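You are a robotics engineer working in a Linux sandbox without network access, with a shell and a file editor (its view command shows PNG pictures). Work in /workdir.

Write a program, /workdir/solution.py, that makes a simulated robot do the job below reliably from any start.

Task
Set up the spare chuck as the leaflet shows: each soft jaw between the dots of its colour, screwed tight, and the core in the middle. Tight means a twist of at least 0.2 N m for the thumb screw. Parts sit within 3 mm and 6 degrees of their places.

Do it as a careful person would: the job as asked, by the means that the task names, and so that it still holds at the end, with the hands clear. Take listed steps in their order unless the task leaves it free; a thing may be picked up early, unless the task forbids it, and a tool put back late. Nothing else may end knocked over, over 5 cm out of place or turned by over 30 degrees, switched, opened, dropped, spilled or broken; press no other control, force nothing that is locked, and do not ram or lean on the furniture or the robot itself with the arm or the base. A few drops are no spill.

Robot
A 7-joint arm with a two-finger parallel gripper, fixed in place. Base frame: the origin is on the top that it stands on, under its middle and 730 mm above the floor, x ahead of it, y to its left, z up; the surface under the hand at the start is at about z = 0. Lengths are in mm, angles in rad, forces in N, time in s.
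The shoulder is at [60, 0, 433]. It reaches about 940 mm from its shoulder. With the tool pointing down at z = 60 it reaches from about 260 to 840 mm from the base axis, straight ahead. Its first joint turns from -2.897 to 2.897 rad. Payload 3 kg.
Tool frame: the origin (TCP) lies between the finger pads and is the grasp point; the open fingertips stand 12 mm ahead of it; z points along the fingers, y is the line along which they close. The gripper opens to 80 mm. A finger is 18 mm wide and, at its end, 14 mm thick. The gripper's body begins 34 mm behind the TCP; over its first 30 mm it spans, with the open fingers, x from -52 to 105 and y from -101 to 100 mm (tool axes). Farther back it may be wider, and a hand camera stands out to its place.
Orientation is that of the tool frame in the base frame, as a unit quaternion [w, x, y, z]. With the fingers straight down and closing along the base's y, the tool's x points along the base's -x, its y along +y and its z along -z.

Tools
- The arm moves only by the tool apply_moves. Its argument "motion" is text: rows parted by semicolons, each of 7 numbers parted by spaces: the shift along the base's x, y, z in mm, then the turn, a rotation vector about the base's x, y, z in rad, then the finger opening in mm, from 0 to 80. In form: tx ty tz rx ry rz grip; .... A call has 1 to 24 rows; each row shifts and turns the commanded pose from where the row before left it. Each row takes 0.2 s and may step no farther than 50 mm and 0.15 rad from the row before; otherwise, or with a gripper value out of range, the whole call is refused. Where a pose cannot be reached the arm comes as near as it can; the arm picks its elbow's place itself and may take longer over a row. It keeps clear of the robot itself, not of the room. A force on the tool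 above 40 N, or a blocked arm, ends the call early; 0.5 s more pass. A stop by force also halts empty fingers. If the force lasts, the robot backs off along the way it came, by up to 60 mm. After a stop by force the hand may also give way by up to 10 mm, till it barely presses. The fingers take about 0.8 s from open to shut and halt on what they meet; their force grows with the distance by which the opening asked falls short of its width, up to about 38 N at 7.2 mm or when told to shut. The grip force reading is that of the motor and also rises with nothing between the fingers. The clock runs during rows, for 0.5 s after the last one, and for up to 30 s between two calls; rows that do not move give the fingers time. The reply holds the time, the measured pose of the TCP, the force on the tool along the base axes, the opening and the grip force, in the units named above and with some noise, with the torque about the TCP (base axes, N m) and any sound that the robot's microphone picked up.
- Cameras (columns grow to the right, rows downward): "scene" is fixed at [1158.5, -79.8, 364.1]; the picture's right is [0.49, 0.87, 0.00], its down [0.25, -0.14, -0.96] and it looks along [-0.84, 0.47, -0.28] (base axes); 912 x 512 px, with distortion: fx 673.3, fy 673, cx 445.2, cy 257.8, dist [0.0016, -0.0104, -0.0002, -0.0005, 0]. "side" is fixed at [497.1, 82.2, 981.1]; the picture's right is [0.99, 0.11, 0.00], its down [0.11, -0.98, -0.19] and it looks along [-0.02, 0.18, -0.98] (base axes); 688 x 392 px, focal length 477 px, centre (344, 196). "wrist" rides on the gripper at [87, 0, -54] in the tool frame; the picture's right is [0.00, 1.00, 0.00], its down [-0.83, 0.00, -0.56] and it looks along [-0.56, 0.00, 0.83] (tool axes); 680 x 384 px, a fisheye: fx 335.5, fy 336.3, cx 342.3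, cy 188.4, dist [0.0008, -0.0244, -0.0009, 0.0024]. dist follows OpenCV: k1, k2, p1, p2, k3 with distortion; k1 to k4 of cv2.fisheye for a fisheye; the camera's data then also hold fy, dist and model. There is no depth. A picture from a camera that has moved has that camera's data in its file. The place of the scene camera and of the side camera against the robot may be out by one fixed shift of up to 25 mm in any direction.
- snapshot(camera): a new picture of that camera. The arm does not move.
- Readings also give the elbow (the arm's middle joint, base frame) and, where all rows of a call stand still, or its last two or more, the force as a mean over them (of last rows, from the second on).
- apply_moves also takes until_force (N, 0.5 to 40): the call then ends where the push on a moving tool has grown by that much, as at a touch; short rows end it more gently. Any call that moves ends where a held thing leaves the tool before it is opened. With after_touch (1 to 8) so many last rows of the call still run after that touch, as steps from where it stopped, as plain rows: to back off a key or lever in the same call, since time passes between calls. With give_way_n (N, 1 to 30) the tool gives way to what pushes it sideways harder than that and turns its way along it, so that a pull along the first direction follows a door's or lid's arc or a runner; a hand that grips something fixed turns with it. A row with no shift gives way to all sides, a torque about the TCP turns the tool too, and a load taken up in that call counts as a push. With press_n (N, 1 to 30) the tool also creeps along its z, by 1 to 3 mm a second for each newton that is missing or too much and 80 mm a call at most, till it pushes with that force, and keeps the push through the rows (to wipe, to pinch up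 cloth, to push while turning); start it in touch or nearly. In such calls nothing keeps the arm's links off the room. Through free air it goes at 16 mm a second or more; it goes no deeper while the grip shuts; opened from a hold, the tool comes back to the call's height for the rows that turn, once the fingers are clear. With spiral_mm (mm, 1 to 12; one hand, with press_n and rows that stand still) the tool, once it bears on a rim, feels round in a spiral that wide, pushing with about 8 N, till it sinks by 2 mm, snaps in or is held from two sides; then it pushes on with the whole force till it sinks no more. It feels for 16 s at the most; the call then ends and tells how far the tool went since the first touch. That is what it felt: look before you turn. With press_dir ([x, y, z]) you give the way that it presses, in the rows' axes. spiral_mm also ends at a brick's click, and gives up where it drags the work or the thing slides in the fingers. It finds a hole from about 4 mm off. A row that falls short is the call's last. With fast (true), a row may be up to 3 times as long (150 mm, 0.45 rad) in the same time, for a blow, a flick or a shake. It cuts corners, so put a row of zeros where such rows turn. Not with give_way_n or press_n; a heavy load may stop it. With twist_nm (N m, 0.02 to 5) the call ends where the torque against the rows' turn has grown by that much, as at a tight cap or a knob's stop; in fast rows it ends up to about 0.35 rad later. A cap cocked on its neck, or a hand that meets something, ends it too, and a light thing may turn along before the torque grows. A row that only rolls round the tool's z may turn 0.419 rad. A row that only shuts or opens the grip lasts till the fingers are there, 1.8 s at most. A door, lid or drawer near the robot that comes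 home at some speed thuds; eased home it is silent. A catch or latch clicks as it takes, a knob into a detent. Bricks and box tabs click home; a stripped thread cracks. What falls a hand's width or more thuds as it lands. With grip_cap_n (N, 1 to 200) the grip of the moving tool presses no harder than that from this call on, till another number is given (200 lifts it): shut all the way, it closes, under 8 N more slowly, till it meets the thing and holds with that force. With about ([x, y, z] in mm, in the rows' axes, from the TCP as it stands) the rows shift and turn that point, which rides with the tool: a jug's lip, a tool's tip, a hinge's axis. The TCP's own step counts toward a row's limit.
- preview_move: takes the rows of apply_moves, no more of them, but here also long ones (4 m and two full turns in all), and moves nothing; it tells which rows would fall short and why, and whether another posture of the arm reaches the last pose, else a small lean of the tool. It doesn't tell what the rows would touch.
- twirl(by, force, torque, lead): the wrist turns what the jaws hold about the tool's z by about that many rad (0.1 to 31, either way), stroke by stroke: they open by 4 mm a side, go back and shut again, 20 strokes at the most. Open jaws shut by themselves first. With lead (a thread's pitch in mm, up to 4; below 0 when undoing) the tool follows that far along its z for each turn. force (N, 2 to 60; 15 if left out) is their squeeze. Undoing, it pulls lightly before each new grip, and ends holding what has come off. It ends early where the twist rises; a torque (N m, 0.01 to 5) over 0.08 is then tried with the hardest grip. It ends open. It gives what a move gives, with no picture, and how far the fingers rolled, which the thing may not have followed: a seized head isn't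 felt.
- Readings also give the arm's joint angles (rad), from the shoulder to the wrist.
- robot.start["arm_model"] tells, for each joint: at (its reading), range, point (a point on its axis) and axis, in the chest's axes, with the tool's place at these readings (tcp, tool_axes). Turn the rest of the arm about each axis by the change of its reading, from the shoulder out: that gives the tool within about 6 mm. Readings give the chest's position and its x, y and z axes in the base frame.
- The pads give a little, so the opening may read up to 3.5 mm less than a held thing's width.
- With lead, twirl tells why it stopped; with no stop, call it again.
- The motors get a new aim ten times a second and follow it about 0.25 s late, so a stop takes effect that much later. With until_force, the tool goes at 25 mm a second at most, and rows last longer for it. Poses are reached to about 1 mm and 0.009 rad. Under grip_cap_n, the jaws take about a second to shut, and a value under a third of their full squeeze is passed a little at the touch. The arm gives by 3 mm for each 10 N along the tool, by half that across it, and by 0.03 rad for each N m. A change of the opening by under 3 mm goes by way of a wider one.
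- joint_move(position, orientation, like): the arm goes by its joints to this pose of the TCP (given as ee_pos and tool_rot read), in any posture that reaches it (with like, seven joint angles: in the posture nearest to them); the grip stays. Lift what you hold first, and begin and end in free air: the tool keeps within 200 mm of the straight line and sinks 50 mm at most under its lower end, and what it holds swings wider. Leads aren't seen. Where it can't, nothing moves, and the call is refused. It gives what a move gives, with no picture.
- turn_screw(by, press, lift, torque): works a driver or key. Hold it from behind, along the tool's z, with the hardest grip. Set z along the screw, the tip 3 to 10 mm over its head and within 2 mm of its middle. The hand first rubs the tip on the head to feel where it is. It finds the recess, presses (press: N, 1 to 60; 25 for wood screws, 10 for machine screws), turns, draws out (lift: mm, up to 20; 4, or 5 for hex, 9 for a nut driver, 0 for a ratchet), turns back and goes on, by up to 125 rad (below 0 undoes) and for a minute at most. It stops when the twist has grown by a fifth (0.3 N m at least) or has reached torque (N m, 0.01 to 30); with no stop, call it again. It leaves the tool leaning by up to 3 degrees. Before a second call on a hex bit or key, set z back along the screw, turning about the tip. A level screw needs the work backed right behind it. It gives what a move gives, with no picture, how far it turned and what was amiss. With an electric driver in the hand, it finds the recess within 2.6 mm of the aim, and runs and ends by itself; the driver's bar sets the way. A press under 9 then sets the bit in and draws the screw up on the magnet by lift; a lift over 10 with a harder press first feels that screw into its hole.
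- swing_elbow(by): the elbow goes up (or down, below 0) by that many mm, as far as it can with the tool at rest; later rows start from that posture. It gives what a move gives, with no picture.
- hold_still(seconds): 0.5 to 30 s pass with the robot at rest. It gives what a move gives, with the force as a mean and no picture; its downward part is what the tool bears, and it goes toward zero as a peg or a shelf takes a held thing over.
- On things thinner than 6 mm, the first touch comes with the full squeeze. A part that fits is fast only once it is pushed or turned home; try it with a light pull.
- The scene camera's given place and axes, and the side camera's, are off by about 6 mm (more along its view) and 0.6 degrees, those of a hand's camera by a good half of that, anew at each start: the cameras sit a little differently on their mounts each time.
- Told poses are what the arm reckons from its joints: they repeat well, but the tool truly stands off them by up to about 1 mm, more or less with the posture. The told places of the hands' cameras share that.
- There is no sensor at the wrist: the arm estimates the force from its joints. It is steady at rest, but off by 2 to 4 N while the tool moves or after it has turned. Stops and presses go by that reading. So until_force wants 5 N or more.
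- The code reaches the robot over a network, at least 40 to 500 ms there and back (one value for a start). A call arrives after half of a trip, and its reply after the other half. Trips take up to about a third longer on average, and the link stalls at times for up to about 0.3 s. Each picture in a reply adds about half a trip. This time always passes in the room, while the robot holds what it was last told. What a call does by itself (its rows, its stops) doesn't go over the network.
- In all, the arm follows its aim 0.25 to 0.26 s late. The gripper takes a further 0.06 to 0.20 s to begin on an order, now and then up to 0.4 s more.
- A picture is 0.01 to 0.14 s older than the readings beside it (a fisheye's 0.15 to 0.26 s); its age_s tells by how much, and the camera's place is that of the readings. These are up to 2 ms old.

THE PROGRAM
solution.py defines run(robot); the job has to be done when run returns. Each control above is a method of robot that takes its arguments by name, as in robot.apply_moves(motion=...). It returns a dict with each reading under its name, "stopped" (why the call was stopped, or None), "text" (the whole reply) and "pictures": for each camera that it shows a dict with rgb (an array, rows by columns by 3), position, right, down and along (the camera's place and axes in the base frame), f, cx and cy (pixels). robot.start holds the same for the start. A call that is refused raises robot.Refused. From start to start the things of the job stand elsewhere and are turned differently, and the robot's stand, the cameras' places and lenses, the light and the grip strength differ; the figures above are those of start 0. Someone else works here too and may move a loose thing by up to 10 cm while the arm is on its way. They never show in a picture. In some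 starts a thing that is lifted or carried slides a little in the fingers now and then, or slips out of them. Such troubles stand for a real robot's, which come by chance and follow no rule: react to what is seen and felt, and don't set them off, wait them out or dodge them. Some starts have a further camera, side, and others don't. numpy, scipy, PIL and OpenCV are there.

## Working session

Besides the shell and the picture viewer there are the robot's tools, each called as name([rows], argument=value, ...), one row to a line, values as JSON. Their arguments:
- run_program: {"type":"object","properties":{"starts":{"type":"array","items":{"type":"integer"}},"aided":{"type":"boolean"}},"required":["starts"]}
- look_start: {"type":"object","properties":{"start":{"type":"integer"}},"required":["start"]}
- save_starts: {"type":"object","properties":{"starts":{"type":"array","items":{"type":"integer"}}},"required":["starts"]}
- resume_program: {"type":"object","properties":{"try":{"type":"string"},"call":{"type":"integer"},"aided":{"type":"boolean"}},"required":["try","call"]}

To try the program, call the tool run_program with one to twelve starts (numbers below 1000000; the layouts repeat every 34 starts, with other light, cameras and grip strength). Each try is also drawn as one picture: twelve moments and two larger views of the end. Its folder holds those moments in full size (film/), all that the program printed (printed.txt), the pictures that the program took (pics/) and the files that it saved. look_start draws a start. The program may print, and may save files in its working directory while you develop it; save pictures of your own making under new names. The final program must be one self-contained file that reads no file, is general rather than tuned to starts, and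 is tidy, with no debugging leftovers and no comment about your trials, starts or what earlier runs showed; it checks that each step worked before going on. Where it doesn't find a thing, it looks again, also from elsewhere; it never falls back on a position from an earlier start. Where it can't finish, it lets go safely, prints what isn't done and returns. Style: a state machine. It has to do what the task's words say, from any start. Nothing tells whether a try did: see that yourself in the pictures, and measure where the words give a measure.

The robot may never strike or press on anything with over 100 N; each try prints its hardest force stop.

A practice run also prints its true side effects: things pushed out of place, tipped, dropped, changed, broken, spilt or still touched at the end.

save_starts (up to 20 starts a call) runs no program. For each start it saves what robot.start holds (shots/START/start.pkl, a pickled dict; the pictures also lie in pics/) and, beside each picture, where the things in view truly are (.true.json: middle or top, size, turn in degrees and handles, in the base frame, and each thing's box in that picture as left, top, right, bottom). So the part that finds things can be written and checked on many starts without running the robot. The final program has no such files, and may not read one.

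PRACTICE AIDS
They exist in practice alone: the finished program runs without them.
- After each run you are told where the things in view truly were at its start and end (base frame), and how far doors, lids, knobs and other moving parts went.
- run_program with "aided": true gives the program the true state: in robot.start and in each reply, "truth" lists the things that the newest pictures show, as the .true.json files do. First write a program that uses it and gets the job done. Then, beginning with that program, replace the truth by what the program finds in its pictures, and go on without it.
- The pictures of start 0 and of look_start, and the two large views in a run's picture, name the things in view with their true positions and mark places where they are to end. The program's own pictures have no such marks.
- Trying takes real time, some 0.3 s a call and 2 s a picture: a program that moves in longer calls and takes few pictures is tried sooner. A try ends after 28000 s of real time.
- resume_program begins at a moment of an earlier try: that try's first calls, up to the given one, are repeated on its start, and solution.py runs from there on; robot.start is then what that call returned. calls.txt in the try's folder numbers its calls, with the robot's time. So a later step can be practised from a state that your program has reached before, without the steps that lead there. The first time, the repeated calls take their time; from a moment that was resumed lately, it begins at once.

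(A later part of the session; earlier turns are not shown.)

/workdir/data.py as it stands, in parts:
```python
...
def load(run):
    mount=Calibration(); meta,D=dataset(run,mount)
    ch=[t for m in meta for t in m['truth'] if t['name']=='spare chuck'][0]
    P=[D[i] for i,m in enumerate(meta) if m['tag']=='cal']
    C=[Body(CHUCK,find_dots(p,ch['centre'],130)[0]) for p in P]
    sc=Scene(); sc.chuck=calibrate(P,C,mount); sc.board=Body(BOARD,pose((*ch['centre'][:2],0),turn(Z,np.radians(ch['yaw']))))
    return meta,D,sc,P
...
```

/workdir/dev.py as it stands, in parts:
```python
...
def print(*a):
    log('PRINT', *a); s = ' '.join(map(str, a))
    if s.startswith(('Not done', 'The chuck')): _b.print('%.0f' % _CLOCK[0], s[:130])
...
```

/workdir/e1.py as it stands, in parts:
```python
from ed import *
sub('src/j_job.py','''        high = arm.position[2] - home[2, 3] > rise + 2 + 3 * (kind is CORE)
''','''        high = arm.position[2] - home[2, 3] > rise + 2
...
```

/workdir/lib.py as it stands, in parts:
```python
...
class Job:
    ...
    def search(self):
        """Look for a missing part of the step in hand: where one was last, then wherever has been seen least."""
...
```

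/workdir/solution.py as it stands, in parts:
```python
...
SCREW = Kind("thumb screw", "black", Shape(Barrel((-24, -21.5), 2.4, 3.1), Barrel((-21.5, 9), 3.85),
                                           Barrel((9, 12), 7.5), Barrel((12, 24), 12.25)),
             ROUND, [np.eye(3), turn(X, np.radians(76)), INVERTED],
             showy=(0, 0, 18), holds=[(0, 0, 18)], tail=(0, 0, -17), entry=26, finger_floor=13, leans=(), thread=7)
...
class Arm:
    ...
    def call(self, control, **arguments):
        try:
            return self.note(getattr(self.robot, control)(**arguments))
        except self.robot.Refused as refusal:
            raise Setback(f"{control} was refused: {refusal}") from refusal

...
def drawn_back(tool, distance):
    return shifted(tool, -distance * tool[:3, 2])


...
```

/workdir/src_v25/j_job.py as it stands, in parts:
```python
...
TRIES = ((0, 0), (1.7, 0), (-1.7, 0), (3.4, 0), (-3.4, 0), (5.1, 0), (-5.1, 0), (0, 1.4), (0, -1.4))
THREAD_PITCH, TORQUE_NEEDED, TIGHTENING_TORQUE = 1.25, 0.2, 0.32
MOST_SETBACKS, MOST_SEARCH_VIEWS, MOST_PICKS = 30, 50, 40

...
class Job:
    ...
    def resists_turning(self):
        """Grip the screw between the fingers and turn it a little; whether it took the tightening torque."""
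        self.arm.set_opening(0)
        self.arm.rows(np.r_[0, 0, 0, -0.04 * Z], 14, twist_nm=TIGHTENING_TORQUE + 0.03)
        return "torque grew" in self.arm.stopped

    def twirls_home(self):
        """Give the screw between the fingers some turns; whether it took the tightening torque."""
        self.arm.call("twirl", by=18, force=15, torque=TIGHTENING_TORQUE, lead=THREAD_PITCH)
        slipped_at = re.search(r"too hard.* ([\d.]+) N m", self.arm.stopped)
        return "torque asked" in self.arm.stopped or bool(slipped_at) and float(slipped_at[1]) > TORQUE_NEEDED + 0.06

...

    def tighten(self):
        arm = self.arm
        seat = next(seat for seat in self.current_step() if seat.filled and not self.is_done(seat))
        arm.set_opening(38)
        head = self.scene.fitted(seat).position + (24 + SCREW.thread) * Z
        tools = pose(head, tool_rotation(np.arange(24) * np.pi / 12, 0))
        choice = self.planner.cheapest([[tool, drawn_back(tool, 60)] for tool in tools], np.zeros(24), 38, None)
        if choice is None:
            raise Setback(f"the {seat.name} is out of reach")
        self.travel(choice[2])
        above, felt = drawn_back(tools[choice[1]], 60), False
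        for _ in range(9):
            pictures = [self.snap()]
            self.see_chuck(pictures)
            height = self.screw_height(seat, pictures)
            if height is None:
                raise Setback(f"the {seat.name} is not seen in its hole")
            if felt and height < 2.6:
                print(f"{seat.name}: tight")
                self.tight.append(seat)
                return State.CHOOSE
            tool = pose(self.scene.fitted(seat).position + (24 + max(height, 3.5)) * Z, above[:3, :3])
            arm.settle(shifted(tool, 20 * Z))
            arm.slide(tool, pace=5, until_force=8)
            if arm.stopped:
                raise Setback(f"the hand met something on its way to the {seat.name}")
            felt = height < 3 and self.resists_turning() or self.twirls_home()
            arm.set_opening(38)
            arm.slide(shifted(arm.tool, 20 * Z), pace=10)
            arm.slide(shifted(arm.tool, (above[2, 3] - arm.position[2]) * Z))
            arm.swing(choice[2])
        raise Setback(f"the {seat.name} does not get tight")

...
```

```bash
cd /workdir; grep -v "379.0, 13.0\|198.0, -156" runs/034_start228/printed.txt | cut -c1-260 | head -60
```

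```text
start pos [454.7, 87.0, 103.5] F [-0.1, -1.6, -0.6] T [0.14, -0.16, 0.45] w 24.4 j7 1.742 | stopped in row 14: the torque grew by the amount asked; the commanded pose is now the measured one | None
      {'name': 'thumb screw', 'centre': [454.0, 87.0, 78.0], 'size': [25.0, 25.0, 48.0], 'yaw': 86.0, 'tilt': 0, 'foot_top_z': [54.0, 102.0]}
time: 872.8
ee_pos: [454.7, 87.0, 103.5]
tool_rot: [-0.001, 0.792, 0.611, 0.001]
force: [-0.1, -1.6, -0.6]
torque: [0.14, -0.16, 0.45]
width: 24.4
grasp_force: 23.4
joint angles: [0.377, 0.431, -0.075, 2.628, 0.394, 0.089, 1.742]
elbow: [254.0, 69.9, 686.0]
joints allow a turn about the tool's z of: [0.873, -6.283]
chest position: [-0.1, 0.1, 432.9]
chest axes: [[1.0, 0.0, 0.0], [0.0, 1.0, 0.0], [0.0, 0.0, 1.0]]
stopped in row 14: the torque grew by the amount asked; the commanded pose is now the measured one
rest pos [454.7, 87.0, 103.5] F [-0.3, -1.8, -0.7] T [0.18, -0.22, 0.43] w 24.4 j7 1.742 | None | None
      {'name': 'thumb screw', 'centre': [454.0, 87.0, 78.0], 'size': [25.0, 25.0, 48.0], 'yaw': 86.0, 'tilt': 0, 'foot_top_z': [54.0, 102.0]}
step pos [454.7, 87.0, 103.4] F [-0.9, 2.7, 0.2] T [-0.28, 0.05, -0.21] w 24.4 j7 1.754 | None | None
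      {'name': 'thumb screw', 'centre': [454.0, 87.0, 78.0], 'size': [25.0, 25.0, 48.0], 'yaw': 82.0, 'tilt': 0, 'foot_top_z': [54.0, 102.0]}
step pos [454.7, 87.1, 103.4] F [-0.3, -1.3, 0.0] T [0.16, -0.12, 0.16] w 24.4 j7 1.747 | None | None
      {'name': 'thumb screw', 'centre': [454.0, 87.0, 78.0], 'size': [25.0, 25.0, 48.0], 'yaw': 77.0, 'tilt': 0, 'foot_top_z': [54.0, 102.0]}
step pos [454.7, 87.1, 103.4] F [2.4, 2.0, -0.4] T [0.03, 0.2, -0.21] w 24.4 j7 1.763 | None | None
      {'name': 'thumb screw', 'centre': [454.0, 87.0, 78.0], 'size': [25.0, 25.0, 48.0], 'yaw': 72.0, 'tilt': 0, 'foot_top_z': [54.0, 102.0]}
step pos [454.6, 87.1, 103.4] F [-0.9, 0.5, 1.5] T [-0.09, -0.08, 0.08] w 24.4 j7 1.826 | None | None
      {'name': 'thumb screw', 'centre': [454.0, 87.0, 78.0], 'size': [25.0, 25.0, 48.0], 'yaw': 68.0, 'tilt': 0, 'foot_top_z': [54.0, 102.0]}
step pos [454.6, 87.2, 103.3] F [1.1, -0.3, 1.7] T [0.0, 0.24, -0.12] w 24.4 j7 1.815 | None | None
      {'name': 'thumb screw', 'centre': [454.0, 87.0, 78.0], 'size': [25.0, 25.0, 48.0], 'yaw': 63.0, 'tilt': 0, 'foot_top_z': [54.0, 102.0]}
step pos [454.6, 87.2, 103.3] F [1.1, 0.8, -0.9] T [0.02, 0.0, -0.05] w 24.4 j7 1.838 | None | None
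      {'name': 'thumb screw', 'centre': [454.0, 87.0, 78.0], 'size': [25.0, 25.0, 48.0], 'yaw': 59.0, 'tilt': 0, 'foot_top_z': [54.0, 102.0]}
open pos [454.6, 87.2, 103.2] F [0.2, 0.6, -1.5] T [-0.04, -0.16, -0.09] w 38.5 j7 1.838 | None | None
      {'name': 'thumb screw', 'centre': [454.0, 87.0, 78.0], 'size': [25.0, 25.0, 48.0], 'yaw': 59.0, 'tilt': 0, 'foot_top_z': [54.0, 102.0]}
twirl pos [455.0, 87.0, 102.7] F [-1.3, -0.7, -1.0] T [-0.1, -0.05, -0.07] w 38.5 j7 -0.276 | the twist at the wrist rose to the torque asked for | None
      {'name': 'thumb screw', 'centre': [454.0, 87.0, 77.0], 'size': [25.0, 25.0, 48.0], 'yaw': -145.0, 'tilt': 0, 'foot_top_z': [53.0, 101.0]}
time: 963.0
ee_pos: [455.0, 87.0, 102.7]
tool_rot: [0.004, -0.303, 0.953, 0.0]
force: [-1.3, -0.7, -1.0]
mean force: [-0.94, -0.71, -1.2]
torque: [-0.1, -0.05, -0.07]
width: 38.5
grasp_force: 0.1
joint angles: [0.148, 0.429, 0.03, 2.642, -0.164, 0.065, -0.276]
elbow: [264.1, 33.1, 686.0]
chest position: [-0.1, 0.1, 432.9]
chest axes: [[1.0, 0.0, 0.0], [0.0, 1.0, 0.0], [0.0, 0.0, 1.0]]
fingers rolled: 10.367
strokes: 9
stopped: the twist at the wrist rose to the torque asked for
      {'name': 'thumb screw', 'centre': [454.0, 87.0, 77.0], 'size': [25.0, 25.0, 48.0], 'yaw': -145.0, 'tilt': 0, 'foot_top_z': [53.0, 101.0]}
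```

```bash
cd /workdir; ls runs/*/log.txt | wc -l; grep -h "twist_nm" runs/*/log.txt | cut -c1-250 | wc -l; grep -H "twist_nm" runs/*/log.txt | grep "torque grew" | cut -c1-260 | head -70
```

```text
153
352
runs/015_start16/log.txt:925     apply_moves {'twist_nm': 0.35} [416.5 259.  104. ] F [-0.9 -0.9  0.4] Tz 0.01 w 23.9  stopped in row 2: the torque grew by the amount asked; the commanded pose is now the measured one
runs/018_start22/log.txt:1078     apply_moves {'twist_nm': 0.35} [570.6 150.4 103.6] F [-0.8 -0.7 -1.1] Tz -0.04 w 24.4   stopped in row 4: the torque grew by the amount asked; the commanded pose is now the measured one
runs/018_start22/log.txt:1326     apply_moves {'twist_nm': 0.35} [517.9  59.5 103.3] F [ 0.9 -1.1  0.2] Tz 0.01 w 24.4   stopped in row 4: the torque grew by the amount asked; the commanded pose is now the measured one
runs/019_start2/log.txt:1436     apply_moves {'twist_nm': 0.35} [ 326.9 -258.9  103.9] F [ 0.2  1.  -0.5] Tz -0.05 w 24.1   stopped in row 3: the torque grew by the amount asked; the commanded pose is now the measured one
runs/020_start8/log.txt:863     apply_moves {'twist_nm': 0.35} [522.1 256.5 103.4] F [-0.8 -0.2  1.3] Tz 0.09 w 24.4   stopped in row 4: the torque grew by the amount asked; the commanded pose is now the measured one
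runs/020_start8/log.txt:1214     apply_moves {'twist_nm': 0.35} [522.4 255.2 103.7] F [ 1.2 -1.4  0.9] Tz 0.01 w 24.2   stopped in row 3: the torque grew by the amount asked; the commanded pose is now the measured one
runs/020_start8/log.txt:1455     apply_moves {'twist_nm': 0.35} [472.8 348.1 103.9] F [-3.  -1.9 -0.5] Tz 0.05 w 24.2   stopped in row 9: the torque grew by the amount asked; the commanded pose is now the measured one
runs/021_start50/log.txt:1180     apply_moves {'twist_nm': 0.35} [416.1 258.8 103.4] F [-1.  -2.2  0.1] Tz 0.38 w 24.3   stopped in row 14: the torque grew by the amount asked; the commanded pose is now the measured one
runs/021_start65/log.txt:870     apply_moves {'twist_nm': 0.35} [570.4 249.1 103.4] F [0.6 0.5 2.2] Tz -0.06 w 24.5   stopped in row 6: the torque grew by the amount asked; the commanded pose is now the measured one
runs/021_start66/log.txt:764     apply_moves {'twist_nm': 0.35} [570.3 250.3 103.6] F [-0.2 -0.3  0. ] Tz 0.24 w 24.1   stopped in row 7: the torque grew by the amount asked; the commanded pose is now the measured one
runs/021_start67/log.txt:1343     apply_moves {'twist_nm': 0.35} [570.2 251.3 103. ] F [-0.9 -0.1 -1.5] Tz -0.06 w 24.0   stopped in row 7: the torque grew by the amount asked; the commanded pose is now the measured one
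runs/022_start36/log.txt:652     apply_moves {'twist_nm': 0.35} [ 327.4 -260.   103.9] F [-2.9 -1.6  2.3] Tz 0.04 w 24.5   stopped in row 4: the torque grew by the amount asked; the commanded pose is now the measured one
runs/022_start40/log.txt:968     apply_moves {'twist_nm': 0.35} [470.2 350.7 102.3] F [-1.2 -0.3  0.7] Tz -0.08 w 24.3   stopped in row 12: the torque grew by the amount asked; the commanded pose is now the measured one
runs/022_start41/log.txt:1105     apply_moves {'twist_nm': 0.35} [418.  259.7 103. ] F [-1.4 -1.   1.5] Tz 0.28 w 24.3   stopped in row 14: the torque grew by the amount asked; the commanded pose is now the measured one
runs/022_start43/log.txt:999     apply_moves {'twist_nm': 0.35} [418.3 258.4 103.5] F [-0.6  1.9 -0.6] Tz 0.34 w 23.9   stopped in row 13: the torque grew by the amount asked; the commanded pose is now the measured one
runs/022_start45/log.txt:619     apply_moves {'twist_nm': 0.35} [522.8 258.5 103.3] F [-2.8  0.5  0.8] Tz -0.09 w 24.2   stopped in row 5: the torque grew by the amount asked; the commanded pose is now the measured one
runs/023_start56/log.txt:702     apply_moves {'twist_nm': 0.35} [517.2  59.4 102.2] F [-0.3 -0.3  0.5] Tz 0.09 w 24.3   stopped in row 3: the torque grew by the amount asked; the commanded pose is now the measured one
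runs/023_start56/log.txt:1233     apply_moves {'twist_nm': 0.35} [622.3  58.1 103.7] F [-0.6 -0.4 -0.2] Tz 0.18 w 24.3   stopped in row 2: the torque grew by the amount asked; the commanded pose is now the measured one
runs/023_start57/log.txt:656     apply_moves {'twist_nm': 0.35} [260.2 377.7 104.2] F [-0.3  0.4 -0.9] Tz 0.12 w 24.0   stopped in row 2: the torque grew by the amount asked; the commanded pose is now the measured one
runs/024_start69/log.txt:1026     apply_moves {'twist_nm': 0.35} [350.3 429.8 104.3] F [-0.2 -0.8  1.6] Tz -0.01 w 24.0   stopped in row 7: the torque grew by the amount asked; the commanded pose is now the measured one
runs/024_start70/log.txt:1207     apply_moves {'twist_nm': 0.35} [ 379.9 -350.7  103.4] F [ 0.1 -1.4  0.9] Tz 0.04 w 24.4   stopped in row 12: the torque grew by the amount asked; the commanded pose is now the measured one
runs/024_start71/log.txt:603     apply_moves {'twist_nm': 0.35} [522.7 259.8 103.6] F [-1.9 -1.2  2.2] Tz 0.03 w 24.1   stopped in row 9: the torque grew by the amount asked; the commanded pose is now the measured one
runs/024_start74/log.txt:947     apply_moves {'twist_nm': 0.35} [470.6 351.3 103.4] F [-1.7 -0.4  1.3] Tz -0.19 w 24.6   stopped in row 5: the torque grew by the amount asked; the commanded pose is now the measured one
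runs/024_start78/log.txt:1044     apply_moves {'twist_nm': 0.35} [522.7 258.5 103.1] F [-1.2  1.1  0.6] Tz 0.2 w 24.3   stopped in row 7: the torque grew by the amount asked; the commanded pose is now the measured one
runs/025_start82/log.txt:802     apply_moves {'twist_nm': 0.35} [470.4 350.8 103.5] F [ 0.4 -0.4 -0.9] Tz 0.08 w 24.0   stopped in row 4: the torque grew by the amount asked; the commanded pose is now the measured one
runs/025_start86/log.txt:1208     apply_moves {'twist_nm': 0.35} [414.5 259.8 103.7] F [ 0.8 -0.7 -0.8] Tz -0.09 w 24.2   stopped in row 9: the torque grew by the amount asked; the commanded pose is now the measured one
runs/026_start126/log.txt:1238     apply_moves {'twist_nm': 0.35} [379.5  13.1 104.2] F [ 1.1 -0.4  0.4] Tz -0.08 w 24.2   stopped in row 5: the torque grew by the amount asked; the commanded pose is now the measured one
runs/026_start95/log.txt:623     apply_moves {'twist_nm': 0.35} [523.5 257.7 104.4] F [-0.8  0.1  2.3] Tz 0.13 w 24.4   stopped in row 3: the torque grew by the amount asked; the commanded pose is now the measured one
runs/026_start97/log.txt:916     apply_moves {'twist_nm': 0.35} [469.7 351.6 104. ] F [2.9 0.  1.3] Tz 0.12 w 24.5   stopped in row 12: the torque grew by the amount asked; the commanded pose is now the measured one
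runs/028_start107/log.txt:1884     apply_moves {'twist_nm': 0.35} [469.  349.9 104. ] F [ 0.   0.3 -0.3] Tz -0.08 w 24.4   stopped in row 3: the torque grew by the amount asked; the commanded pose is now the measured one
runs/029_start109/log.txt:2119     apply_moves {'twist_nm': 0.35} [522.7 258.4 105.1] F [-0.6 -1.2  1.6] Tz -0.19 w 24.1   stopped in row 4: the torque grew by the amount asked; the commanded pose is now the measured one
runs/029_start109/log.txt:2536     apply_moves {'twist_nm': 0.35} [469.7 350.9 104.3] F [ 0.8  0.5 -1.9] Tz -0.13 w 24.1   stopped in row 4: the torque grew by the amount asked; the commanded pose is now the measured one
runs/029_start110/log.txt:1704     apply_moves {'twist_nm': 0.35} [470.4 350.4 104.6] F [-1.6 -1.4 -0.9] Tz -0.25 w 23.8   stopped in row 3: the torque grew by the amount asked; the commanded pose is now the measured one
runs/031_start106/log.txt:2049     apply_moves {'twist_nm': 0.35} [418.6 259.4 104.5] F [ 0.4  1.3 -1.1] Tz -0.02 w 24.1   stopped in row 7: the torque grew by the amount asked; the commanded pose is now the measured one
```

```bash
cd /workdir; cat > tw.py <<'EOF'
import glob,re,collections
seqs=[]
for f in sorted(glob.glob('runs/*/log.txt')):
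    cur=None
    for l in open(f):
        if 'STATE tighten' in l: cur=[f.split('/')[1]]; seqs.append(cur)
        elif 'STATE' in l: cur=None
        elif cur is not None:
            if ' twirl ' in l:
                m=re.search(r'Tz (\S+) w (\S+) \[(.*?)\](.*)',l)
                if m:
                    j=[float(x) for x in m[3].split()]
                    cur.append(('T',m[4].strip()[:100],j[5]))
            elif 'twist_nm' in l:
                m=re.search(r'Tz (\S+) w \S+(.*)',l); r=re.search(r'row (\d+)',m[2])
                cur.append(('R',int(r[1]) if r else None,float(m[1])))
            elif 'tight' in l and 'PRINT' in l: cur.append(('P',l.split('PRINT')[1].strip()))
C=collections.Counter(re.sub(r'[\d.]+','#',e[1]) for s in seqs for e in s[1:] if e[0]=='T')
for k,v in C.most_common(): print(v,k)
def code(e):
    if e[0]=='T': return 'T'+('+' if 'torque asked' in e[1] else 'h' if 'too hard' in e[1] else '0' if not e[1] else '?')
    if e[0]=='R': return 'R'+('+' if e[1] else '0')
    return 'ok' if e[1].endswith(': tight') else 'bad'
C=collections.Counter(' '.join(map(code,s[1:])) for s in seqs if s[0]>='015')
for k,v in C.most_common(): print(v,k)
import numpy as np
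t=np.array([e[2] for s in seqs for e in s[1:] if e[0]=='R' and not e[1]]); print('Tz after free turns',len(t),np.percentile(t,[0,1,5,25,50,75,95,99,100]))
EOF
python3 tw.py; grep -h -A3 "twist_nm" runs/021_start50/log.txt runs/022_start41/log.txt runs/022_start43/log.txt | grep -c . 
```

```text
692 
286 the twist at the wrist rose to the torque asked for
23 it turns too hard, or the strokes slip, at about # N m
1 the force on the tool passed its limit at # N (the readings are from after the stop); the commanded
204 T0 T0 R0 T+ ok
87 bad
49 T0 T0 T+ ok
18 T0 R0 T0 R0 T+ ok
11 ok
8 R0 ok
8 T0 T0 R0 T0 R+ ok
5 T0 T0 R0 Th R+ ok
5 T0 R0 T0 R0 T0 R+ ok
5 T0 T0 R0 Th ok
3 T0 T0 R+ ok
2 T0 T0 Th T+ ok
2 T0 T0 T0 T0 R0 T+ ok
2 T0 R0 T0 R+ ok
2 T0 T0 R0 T0 R0 T0 R0 T0 R+ ok
1 R0 R+ ok
1 T0 T0 Th T0 R+ ok
1 T0 T0 R0 T0 T+ ok
1 T0 T0 T0 R+ ok
1 T0 T0 Th Th R0 T0 T+ ok
1 T0 T0 Th R0 T+ ok
1 T0 T0 T0 T0 R0 T0 T+ ok
1 T0 T0 T0 T0 T0 T0 R+ bad
1 R0 T0 R0 T0 R0 T0 T0 R+ ok
1 T0 T0 R0 T0 R0 T+ ok
1 T0 R0 T0 R0 T0 R0 T+ ok
1 T0 R0 T0 R0 T0 R0 T0 R+ ok
1 T0 T0 R0 Th R0 T0 R+ ok
1 T0 T0 R0 T+ T0 R+ ok
1 T0 T0 R0 Th R0 Th R0 T+ ok
1 T0 T0 Th R0 T0 R0 T+ ok
1 T0 R0 T? R0 T+ ok
1 T0 T0 R0 Th R0 T+ ok
1 T0 T0 R0 Th R0 Th ok
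1 T0 T0 R0 T0 R0 T0 R+ ok
Tz after free turns 318 [-0.3    -0.2483 -0.1715 -0.06    0.      0.09    0.21    0.2783  0.32  ]
54
```

```bash
cd /workdir; for r in 021_start50:1180 022_start41:1105 022_start43:999 018_start22:1078; do f=runs/${r%%:*}/log.txt; n=${r##*:}; echo "== $r"; sed -n "$((n-22)),$((n+16))p" $f | grep -v "apply_moves  \|snap\|chuck" | cut -c1-220 | grep -v "None"; done
```

```text
== 021_start50:1180
== 022_start41:1105
== 022_start43:999
== 018_start22:1078
```

```bash
cd /workdir; for r in 021_start50:1180 022_start41:1105 022_start43:999 018_start22:1078; do f=runs/${r%%:*}/log.txt; n=${r##*:}; echo "== $r"; sed -n "$((n-34)),$((n+16))p" $f | grep "twirl\|twist_nm\|PRINT" | cut -c1-250; done
cat > tw2.py <<'EOF'
exec(open('tw.py').read().split('C=collections')[0])
def code(e):
    if e[0]=='T': return 'T'+('+' if 'torque asked' in e[1] else 'h'+re.search(r'([\d.]+) N m',e[1])[1] if 'too hard' in e[1] else '0' if not e[1] else '?')
    if e[0]=='R': return 'R'+(f'+{e[1]}' if e[1] else '0')+f'({e[2]})'
    return 'ok' if e[1].endswith(': tight') else 'bad'
for s in seqs:
    c=' '.join(map(code,s[1:]))
    if s[0]>='015' and ('R+' in c or 'Th' in c or 'T+ T' in c or 'T+ R' in c): print(s[0],c,'j6',[e[2] for e in s[1:] if e[0]=='T'][-1:])
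import numpy as np
rows=[]
for s in seqs:
    j=[e[2] for e in s[1:] if e[0]=='T']
    for e in s[1:]:
        if e[0]=='R' and not e[1] and j: rows.append((abs(j[-1]),e[2]))
rows=np.array(rows)
for lo,hi in ((0,.15),(.15,.3),(.3,.5),(.5,.8),(.8,2)):
    m=(rows[:,0]>=lo)&(rows[:,0]<hi); print(lo,hi,m.sum(),rows[m,1].mean().round(3),rows[m,1].std().round(3))
EOF
python3 tw2.py
```

```text
== 021_start50:1180
== 022_start41:1105
== 022_start43:999
== 018_start22:1078
015_start16 R0(0.05) R+2(0.01) ok j6 []
018_start22 T0 T0 Th0.26 T0 R+4(-0.04) ok j6 [0.41]
018_start22 T0 T0 R0(-0.02) Th0.31 R+4(0.01) ok j6 [0.21]
018_start23 T0 T0 Th0.31 T+ ok j6 [0.3]
019_start2 T0 T0 T0 R+3(-0.05) ok j6 [0.07]
019_start20 T0 T0 Th0.29 Th0.29 R0(0.22) T0 T+ ok j6 [0.45]
020_start30 T0 T0 Th0.29 R0(-0.01) T+ ok j6 [0.05]
020_start6 T0 T0 Th0.29 T+ ok j6 [0.39]
020_start8 T0 T0 T0 T0 T0 T0 R+4(0.09) bad j6 [0.42]
020_start8 R0(0.18) T0 R0(0.29) T0 R0(0.03) T0 T0 R+3(0.01) ok j6 [0.41]
020_start8 T0 T0 R0(-0.12) Th0.30 R+9(0.05) ok j6 [0.35]
021_start50 T0 T0 R+14(0.38) ok j6 [0.25]
021_start65 T0 T0 R0(0.01) Th0.31 R+6(-0.06) ok j6 [0.55]
021_start66 T0 R0(-0.08) T0 R+7(0.24) ok j6 [0.36]
021_start67 T0 T0 R0(-0.01) T0 R+7(-0.06) ok j6 [0.4]
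022_start36 T0 R0(-0.07) T0 R0(-0.09) T0 R0(0.18) T0 R+4(0.04) ok j6 [0.06]
022_start40 T0 T0 R0(-0.08) Th0.31 R0(0.1) T0 R+12(-0.08) ok j6 [0.34]
022_start41 T0 T0 R+14(0.28) ok j6 [0.21]
022_start43 T0 R0(0.1) T0 R+13(0.34) ok j6 [0.23]
022_start45 T0 T0 R0(-0.1) T+ T0 R+5(-0.09) ok j6 [0.42]
023_start56 T0 R0(-0.04) T0 R0(-0.04) T0 R+3(0.09) ok j6 [0.28]
023_start56 T0 R0(-0.12) T0 R0(0.07) T0 R+2(0.18) ok j6 [0.41]
023_start57 T0 T0 R0(0.19) T0 R+2(0.12) ok j6 [0.14]
024_start69 T0 R0(-0.01) T0 R0(0.21) T0 R+7(-0.01) ok j6 [0.36]
024_start70 T0 T0 R0(0.13) Th0.29 R+12(0.04) ok j6 [0.36]
024_start71 T0 T0 R0(0.01) Th0.30 R+9(0.03) ok j6 [0.46]
024_start74 T0 T0 R0(0.23) T0 R0(0.02) T0 R0(0.05) T0 R+5(-0.19) ok j6 [0.34]
024_start78 T0 T0 R+7(0.2) ok j6 [0.31]
025_start80 T0 T0 R0(0.03) Th0.29 R0(-0.04) Th0.29 R0(-0.04) T+ ok j6 [0.22]
025_start82 T0 T0 R0(-0.01) T0 R+4(0.08) ok j6 [0.43]
025_start86 T0 T0 R0(0.04) T0 R0(0.13) T0 R0(-0.01) T0 R+9(-0.09) ok j6 [0.24]
025_start88 T0 T0 Th0.30 R0(0.27) T0 R0(-0.03) T+ ok j6 [0.54]
025_start90 T0 T0 R0(-0.18) Th0.28 R0(-0.04) T+ ok j6 [0.4]
026_start126 T0 T0 R0(-0.08) T0 R+5(-0.08) ok j6 [-0.04]
026_start95 T0 R0(-0.02) T0 R0(-0.02) T0 R+3(0.13) ok j6 [0.44]
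026_start95 T0 T0 R0(-0.03) Th0.26 R0(0.1) Th0.30 ok j6 [0.36]
026_start97 T0 T0 R0(-0.05) T0 R+12(0.12) ok j6 [0.45]
026_start99 T0 T0 R0(-0.06) Th0.28 ok j6 [0.49]
028_start102 T0 T0 R0(0.09) Th0.28 ok j6 [0.46]
028_start107 T0 T0 R0(0.01) Th0.28 ok j6 [0.33]
028_start107 T0 T0 R0(0.07) T0 R0(0.05) T0 R+3(-0.08) ok j6 [0.34]
029_start109 T0 R0(0.08) T0 R0(-0.14) T0 R+4(-0.19) ok j6 [0.41]
029_start109 T0 T0 R0(-0.09) T0 R+4(-0.13) ok j6 [0.34]
029_start110 T0 T0 R0(-0.11) T0 R+3(-0.25) ok j6 [0.34]
031_start106 T0 T0 R0(-0.23) Th0.31 ok j6 [0.34]
031_start106 T0 T0 R0(-0.23) T0 R+7(-0.02) ok j6 [0.24]
031_start116 T0 T0 R0(0.16) Th0.29 ok j6 [0.39]
0 0.15 52 0.034 0.13
0.15 0.3 81 -0.001 0.111
0.3 0.5 162 0.014 0.107
0.5 0.8 14 0.005 0.118
0.8 2 0 nan nan/workdir/tw2.py:17: RuntimeWarning: Mean of empty slice.
  m=(rows[:,0]>=lo)&(rows[:,0]<hi); print(lo,hi,m.sum(),rows[m,1].mean().round(3),rows[m,1].std().round(3))
numpy/_core/_methods.py:144: RuntimeWarning: invalid value encountered in scalar divide
  ret = ret.dtype.type(ret / rcount)
numpy/_core/_methods.py:222: RuntimeWarning: Degrees of freedom <= 0 for slice
  ret = _var(a, axis=axis, dtype=dtype, out=out, ddof=ddof,
numpy/_core/_methods.py:180: RuntimeWarning: invalid value encountered in divide
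  arrmean = um.true_divide(arrmean, div, out=arrmean,
numpy/_core/_methods.py:214: RuntimeWarning: invalid value encountered in scalar divide
  ret = ret.dtype.type(ret / rcount)
```

```bash
cd /workdir; cat > tw3.py <<'EOF'
import glob,re,pickle,numpy as np,sys
out=[]
for f in sorted(glob.glob('runs/*/log.txt')):
    run=f.split('/')[1]
    if run<'018': continue
    try: meta=pickle.load(open(f.replace('log.txt','meta.pkl'),'rb'))
    except Exception as e: continue
    cur=None; pos=None; t0=0
    for l in open(f,errors='replace'):
        t=float(l.split()[0]) if l[:1].isdigit() else t0
        if 'STATE tighten' in l: cur=[run]; out.append(cur)
        elif 'STATE' in l: cur=None
        elif cur is not None:
            if ' snap ' in l:
                m=meta[int(l.split()[-1])]
                tr=[x for x in (m.get('truth') or []) if 'screw' in x['name']]
                if tr:
                    x=min(tr,key=lambda x:np.linalg.norm(np.array(x['centre'][:2])-m['tool'][:2,3]))
                    cur.append('[z%.0f y%.0f]'%(x['centre'][2],x['yaw']))
            elif ' twirl ' in l:
                cur.append('T'+('+' if 'torque asked' in l else 'h'+re.search(r'about ([\d.]+) N m',l)[1] if 'too hard' in l else '0')+'/%ds'%(t-t0))
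            elif 'twist_nm' in l:
                r=re.search(r'row (\d+)',l); cur.append('R'+(f'+{r[1]}' if r else '0')+'(%s)'%re.search(r'Tz (\S+)',l)[1])
            elif 'tight' in l and 'PRINT' in l: cur.append('ok' if l.strip().endswith(': tight') else 'bad')
        t0=t
n=0
for s in out:
    c=' '.join(s)
    if '[z' in c:
        n+=1
        if 'R+' in c or 'Th' in c or re.search(r'z7[89][^\[]*ok',c): print(c)
print(n,'with truth')
EOF
python3 tw3.py
```

```text
018_start22 [z84 y-41] T0/61s [z81 y88] T0/61s [z78 y-138] Th0.26/73s [z77 y-59] T0/65s [z77 y-65] R+4(-0.04) [z77 y-65] ok
018_start22 [z84 y70] T0/63s [z81 y118] T0/63s [z77 y171] R0(-0.02) Th0.31/29s [z77 y51] R+4(0.01) [z77 y50] ok
018_start23 [z84 y-108] T0/62s [z81 y-59] T0/63s [z77 y-10] Th0.31/19s [z77 y-125] T+/29s [z77 y-130] ok
019_start2 [z84 y-83] T0/66s [z81 y-36] T0/66s [z77 y8] T0/81s [z77 y-105] R+3(-0.05) [z77 y-105] ok
019_start20 [z84 y-31] T0/63s [z81 y17] T0/63s [z77 y68] Th0.29/18s [z77 y-45] Th0.29/65s [z77 y-54] R0(0.22) T0/65s [z77 y-57] T+/31s [z77 y-57] ok
020_start30 [z84 y-61] T0/63s [z81 y-14] T0/64s [z77 y31] Th0.29/67s [z77 y-82] R0(-0.01) T+/29s [z77 y-84] ok
020_start6 [z84 y-43] T0/65s [z81 y5] T0/64s [z77 y56] Th0.29/18s [z77 y-61] T+/49s [z77 y-67] ok
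020_start8 [z84 y-30] T0/63s [z81 y19] T0/63s [z77 y68] T0/68s [z77 y-54] T0/79s [z77 y-56] T0/78s [z77 y-57] T0/61s [z77 y-58] R+4(0.09) bad
020_start8 [z77 y-58] R0(0.18) T0/66s [z77 y-60] R0(0.29) T0/64s [z77 y-62] R0(0.03) T0/76s [z77 y-63] T0/60s [z77 y-63] R+3(0.01) [z77 y-63] ok
020_start8 [z84 y-4] T0/61s [z81 y125] T0/61s [z78 y-105] R0(-0.12) Th0.30/39s [z77 y-24] R+9(0.05) [z77 y-25] ok
021_start50 [z84 y-131] T0/65s [z81 y-83] T0/65s [z77 y-34] R+14(0.38) [z77 y-64] ok
021_start65 [z84 y-33] T0/63s [z81 y16] T0/65s [z77 y66] R0(0.01) Th0.31/29s [z77 y-51] R+6(-0.06) [z77 y-51] ok
021_start66 [z84 y-21] T0/65s [z81 y29] R0(-0.08) T0/65s [z77 y43] R+7(0.24) [z77 y29] ok
021_start67 [z84 y176] T0/63s [z81 y-55] T0/64s [z78 y77] R0(-0.01) T0/75s [z77 y147] R+7(-0.06) [z77 y147] ok
022_start36 [z84 y140] T0/64s [z81 y-170] R0(-0.07) T0/63s [z77 y-142] R0(-0.09) T0/64s [z77 y120] R0(0.18) T0/76s [z77 y116] R+4(0.04) [z77 y116] ok
022_start40 [z84 y-45] T0/64s [z81 y2] T0/64s [z77 y49] R0(-0.08) Th0.31/16s [z77 y-60] R0(0.1) T0/73s [z77 y-69] R+12(-0.08) [z77 y-70] ok
022_start41 [z84 y4] T0/66s [z81 y54] T0/65s [z77 y102] R+14(0.28) [z77 y72] ok
022_start43 [z84 y15] T0/63s [z81 y61] R0(0.1) T0/62s [z77 y86] R+13(0.34) [z77 y57] ok
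022_start45 [z84 y-35] T0/67s [z81 y13] T0/67s [z77 y60] R0(-0.1) T+/17s [z77 y-53] T0/61s [z77 y-56] R+5(-0.09) [z77 y-59] ok
023_start56 [z84 y34] T0/64s [z81 y82] R0(-0.04) T0/64s [z77 y96] R0(-0.04) T0/69s [z77 y11] R+3(0.09) [z77 y11] ok
023_start56 [z84 y-33] T0/64s [z81 y15] R0(-0.12) T0/63s [z77 y29] R0(0.07) T0/64s [z77 y-55] R+2(0.18) [z77 y-55] ok
023_start57 [z84 y30] T0/67s [z81 y75] T0/66s [z77 y122] R0(0.19) T0/69s [z77 y6] R+2(0.12) [z77 y6] ok
024_start69 [z84 y-60] T0/67s [z81 y-12] R0(-0.01) T0/66s [z77 y6] R0(0.21) T0/59s [z77 y-83] R+7(-0.01) [z77 y-83] ok
024_start70 [z84 y-82] T0/65s [z81 y-32] T0/65s [z77 y16] R0(0.13) Th0.29/18s [z77 y-101] R+12(0.04) [z77 y-102] ok
024_start71 [z84 y-48] T0/64s [z81 y1] T0/64s [z77 y50] R0(0.01) Th0.30/18s [z77 y-67] R+9(0.03) [z77 y-68] ok
024_start74 [z84 y-38] T0/63s [z81 y12] T0/63s [z77 y61] R0(0.23) T0/66s [z77 y-62] R0(0.02) T0/69s [z77 y-63] R0(0.05) T0/64s [z77 y-64] R+5(-0.19) [z77 y-64] ok
024_start78 [z84 y-59] T0/65s [z81 y-9] T0/65s [z77 y39] R+7(0.2) [z77 y25] ok
025_start80 [z84 y-8] T0/62s [z81 y39] T0/63s [z77 y85] R0(0.03) Th0.29/52s [z77 y-30] R0(-0.04) Th0.29/28s [z77 y-26] R0(-0.04) T+/65s [z77 y-31] ok
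025_start82 [z84 y-34] T0/67s [z81 y16] T0/66s [z77 y66] R0(-0.01) T0/61s [z77 y-55] R+4(0.08) [z77 y-55] ok
025_start86 [z84 y25] T0/64s [z81 y74] T0/64s [z77 y123] R0(0.04) T0/68s [z77 y2] R0(0.13) T0/59s [z77 y-2] R0(-0.01) T0/63s [z77 y-3] R+9(-0.09) [z77 y-4] ok
025_start88 [z84 y-68] T0/64s [z81 y-19] T0/63s [z77 y30] Th0.30/19s [z77 y-89] R0(0.27) T0/59s [z77 y-93] R0(-0.03) T+/17s [z77 y-95] ok
025_start90 [z84 y55] T0/62s [z81 y-177] T0/61s [z78 y-47] R0(-0.18) Th0.28/37s [z77 y37] R0(-0.04) T+/63s [z77 y36] ok
026_start126 [z84 y171] T0/63s [z81 y-138] T0/65s [z77 y-90] R0(-0.08) T0/66s [z77 y149] R+5(-0.08) [z77 y148] ok
026_start95 [z84 y35] T0/63s [z81 y83] R0(-0.02) T0/63s [z77 y96] R0(-0.02) T0/59s [z77 y13] R+3(0.13) [z77 y13] ok
026_start95 [z84 y-31] T0/63s [z81 y20] T0/63s [z77 y68] R0(-0.03) Th0.26/18s [z77 y-48] R0(0.1) Th0.30/41s [z77 y-51] ok
026_start97 [z84 y-22] T0/63s [z81 y23] T0/64s [z77 y69] R0(-0.05) T0/67s [z77 y-48] R+12(0.12) [z77 y-48] ok
026_start99 [z84 y177] T0/64s [z81 y-134] T0/63s [z77 y-84] R0(-0.06) Th0.28/16s [z77 y157] ok
028_start102 [z84 y-54] T0/64s [z81 y-7] T0/64s [z77 y41] R0(0.09) Th0.28/18s [z77 y-71] ok
028_start107 [z84 y42] T0/64s [z81 y91] T0/63s [z77 y141] R0(0.01) Th0.28/75s [z77 y19] ok
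028_start107 [z84 y-16] T0/64s [z81 y33] T0/63s [z77 y83] R0(0.07) T0/69s [z77 y-39] R0(0.05) T0/62s [z77 y-41] R+3(-0.08) [z77 y-41] ok
029_start109 [z84 y-137] T0/67s [z81 y-85] R0(0.08) T0/65s [z77 y-70] R0(-0.14) T0/60s [z77 y-158] R+4(-0.19) [z77 y-158] ok
029_start109 [z84 y-78] T0/65s [z81 y51] T0/64s [z78 y-176] R0(-0.09) T0/77s [z77 y-102] R+4(-0.13) [z77 y-103] ok
029_start110 [z84 y-164] T0/65s [z81 y-38] T0/65s [z78 y93] R0(-0.11) T0/64s [z77 y174] R+3(-0.25) [z77 y174] ok
031_start106 [z84 y51] T0/62s [z81 y-175] T0/62s [z78 y-40] R0(-0.23) Th0.31/36s [z77 y35] ok
031_start106 [z84 y82] T0/63s [z81 y143] T0/63s [z77 y-159] R0(-0.23) T0/66s [z77 y62] R+7(-0.02) [z77 y62] ok
031_start116 [z84 y49] T0/64s [z81 y98] T0/64s [z77 y144] R0(0.16) Th0.29/17s [z77 y35] ok
324 with truth
```

```bash
cd /workdir; cat > tw4.py <<'EOF'
import io,contextlib
with contextlib.redirect_stdout(io.StringIO()): exec(open('tw3.py').read())
import collections
cls=collections.defaultdict(list)
for s in out:
    if s[-1]!='ok': continue
    ys=[re.match(r'\[z(\d+) y(-?\d+)\]',e) for e in s[1:] if e.startswith('[')]
    if len(ys)<2 or ys[0][1]!='84': continue
    tot=(int(ys[-1][2])-int(ys[0][2])+180)%360-180
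    acts=[e for e in s[1:] if e[0] in 'TR']; nT=sum(e[0]=='T' for e in acts)
    cls[(acts[-1][:2],min(nT,3))].append((tot,ys[-1][1],s[0]))
for k,v in cls.items():
    t=np.array([x[0] for x in v]); print(k,len(v),np.percentile(t,[0,5,25,50,75,95,100]),collections.Counter(x[1] for x in v),[x for x in v if x[0]>-12 or x[0]<-40][:12])
EOF
python3 tw4.py
for d in runs/032_* runs/033_*; do python3 - $d <<'EOF'
import sys
L=[l.split() for l in open(sys.argv[1]+'/calls.txt') if l[:1].isdigit()]
n=[int(l[0]) for l in L if l[-1]=='twirl']; g=[[n[0]]]
for a,b in zip(n,n[1:]):
    (g[-1].append(b) if b-a<20 else g.append([b]))
print(sys.argv[1],[len(x) for x in g])
EOF
done; grep -n "thread" src/b_kit.py
```

```text
('T+', 3) 285 [-37.  -24.8 -21.  -19.  -18.  -16.  -15. ] Counter({'77': 285}) []
('R+', 3) 26 [-29.   -28.25 -24.75 -23.   -21.   -20.   -18.  ] Counter({'77': 26}) []
('R+', 2) 5 [42.  43.6 50.  67.  68.  80.8 84. ] Counter({'77': 5}) [(67, '77', '021_start50'), (50, '77', '021_start66'), (68, '77', '022_start41'), (42, '77', '022_start43'), (84, '77', '024_start78')]
('Th', 3) 6 [-23.   -22.25 -20.   -18.5  -16.25 -14.5  -14.  ] Counter({'77': 6}) []
runs/032_start216 [3, 3, 3]
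runs/032_start217 [3, 3, 3]
runs/032_start218 [3, 3, 3]
runs/032_start219 [3, 3, 3]
runs/032_start220 [3, 3, 3]
runs/032_start221 [3, 3, 3]
runs/032_start222 [3, 3, 3]
runs/032_start223 [3, 3, 3]
runs/032_start224 [3, 3, 3]
runs/032_start225 [6, 3, 3]
runs/032_start226 [3, 4, 4]
runs/032_start227 [3, 2, 3]
runs/033_start228 [3, 2, 3]
runs/033_start229 [3, 3, 3]
runs/033_start230 [3, 3, 3]
runs/033_start231 [3, 3, 3]
runs/033_start232 [2, 3, 3]
runs/033_start233 [3, 3, 3]
runs/033_start234 [4, 3, 2]
runs/033_start235 [3, 3, 3]
runs/033_start236 [3, 3, 3]
runs/033_start237 [3, 3, 3]
runs/033_start238 [3, 3, 3]
runs/033_start239 [3, 3, 3]
51:    thread: float = 0.0     # how far it is screwed down after it has been put in
73:             showy=(0, 0, 18), holds=[(0, 0, 18)], tail=(0, 0, -17), entry=26, finger_floor=13, leans=(), thread=7)
```

```bash
cd /workdir; python3 - <<'EOF'
p='src/j_job.py'; s=open(p).read()
def rep(a,b):
    global s
    assert s.count(a)==1,a
    s=s.replace(a,b)
rep("THREAD_PITCH, TORQUE_NEEDED, TIGHTENING_TORQUE = 1.25, 0.2, 0.32\n",
    "THREAD_PITCH, TORQUE_NEEDED, TIGHTENING_TORQUE = 1.25, 0.2, 0.32\n"
    "TWIRL = 18              # rad in one go\n"
    "NEARLY_DOWN = 2.6       # how high a tight screw may seem to stand in a picture\n")
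rep('self.arm.call("twirl", by=18,','self.arm.call("twirl", by=TWIRL,')
rep('''    def tighten(self):
        arm = self.arm
''','''    def tighten(self):
        """Twirl a screw till it takes the torque and is seen to be down.

        A twirl does not feel a screw that is tight already. A plain turn does, but its twist is read so roughly that
        it counts only once the screw has been given more turns than its thread is long.
        """
        arm = self.arm
''')
rep('''        above, felt = drawn_back(tools[choice[1]], 60), False
        for _ in range(9):
''','''        above, felt, overrun = drawn_back(tools[choice[1]], 60), False, False
        for twirls in range(1, 11):
''')
rep("if felt and height < 2.6:","if felt and height < NEARLY_DOWN:")
rep('''            felt = height < 3 and self.resists_turning() or self.twirls_home()
''','''            felt = overrun and self.resists_turning() or self.twirls_home()
            overrun |= height < NEARLY_DOWN and twirls * TWIRL / (2 * np.pi) * THREAD_PITCH > SCREW.thread + 2
''')
open(p,'w').write(s)
EOF
./build.sh; diff final_v2.py solution.py; awk 'length>120' solution.py | wc -l; timeout 100 python3 -c "import solution; print('ok')"; cp solution.py final_v3.py; cp -r src src_v26; md5sum solution.py
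for r in 032_start227 033_start232 033_start234; do echo $r; grep -n "twirl" runs/$r/calls.txt | tr '\n' ' ' | sed 's/[0-9]*://g'; echo; done
```

```text
1564a1565,1566
> TWIRL = 18              # rad in one go
> NEARLY_DOWN = 2.6       # how high a tight screw may seem to stand in a picture
1871c1873
<         self.arm.call("twirl", by=18, force=15, torque=TIGHTENING_TORQUE, lead=THREAD_PITCH)
---
>         self.arm.call("twirl", by=TWIRL, force=15, torque=TIGHTENING_TORQUE, lead=THREAD_PITCH)
2082a2085,2089
>         """Twirl a screw till it takes the torque and is seen to be down.
> 
>         A twirl does not feel a screw that is tight already. A plain turn does, but its twist is read so roughly that
>         it counts only once the screw has been given more turns than its thread is long.
>         """
2092,2093c2099,2100
<         above, felt = drawn_back(tools[choice[1]], 60), False
<         for _ in range(9):
---
>         above, felt, overrun = drawn_back(tools[choice[1]], 60), False, False
>         for twirls in range(1, 11):
2099c2106
<             if felt and height < 2.6:
---
>             if felt and height < NEARLY_DOWN:
2108c2115,2116
<             felt = height < 3 and self.resists_turning() or self.twirls_home()
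---
>             felt = overrun and self.resists_turning() or self.twirls_home()
>             overrun |= height < NEARLY_DOWN and twirls * TWIRL / (2 * np.pi) * THREAD_PITCH > SCREW.thread + 2
0
ok
dad686b3c7a998888a9ddc43812fc50f  solution.py
032_start227
243 471.2 s twirl 252 547.3 s twirl 263 590.0 s twirl 298 710.0 s twirl 308 787.4 s twirl 358 929.1 s twirl 369 1007.9 s twirl 380 1042.2 s twirl 
033_start232
264 529.7 s twirl 273 607.7 s twirl 320 746.1 s twirl 329 824.0 s twirl 338 856.2 s twirl 375 985.5 s twirl 388 1071.4 s twirl 400 1117.0 s twirl 
033_start234
277 559.4 s twirl 286 638.3 s twirl 297 724.6 s twirl 310 774.3 s twirl 347 903.5 s twirl 356 979.0 s twirl 367 1041.8 s twirl 455 1247.5 s twirl 466 1328.2 s twirl 
```

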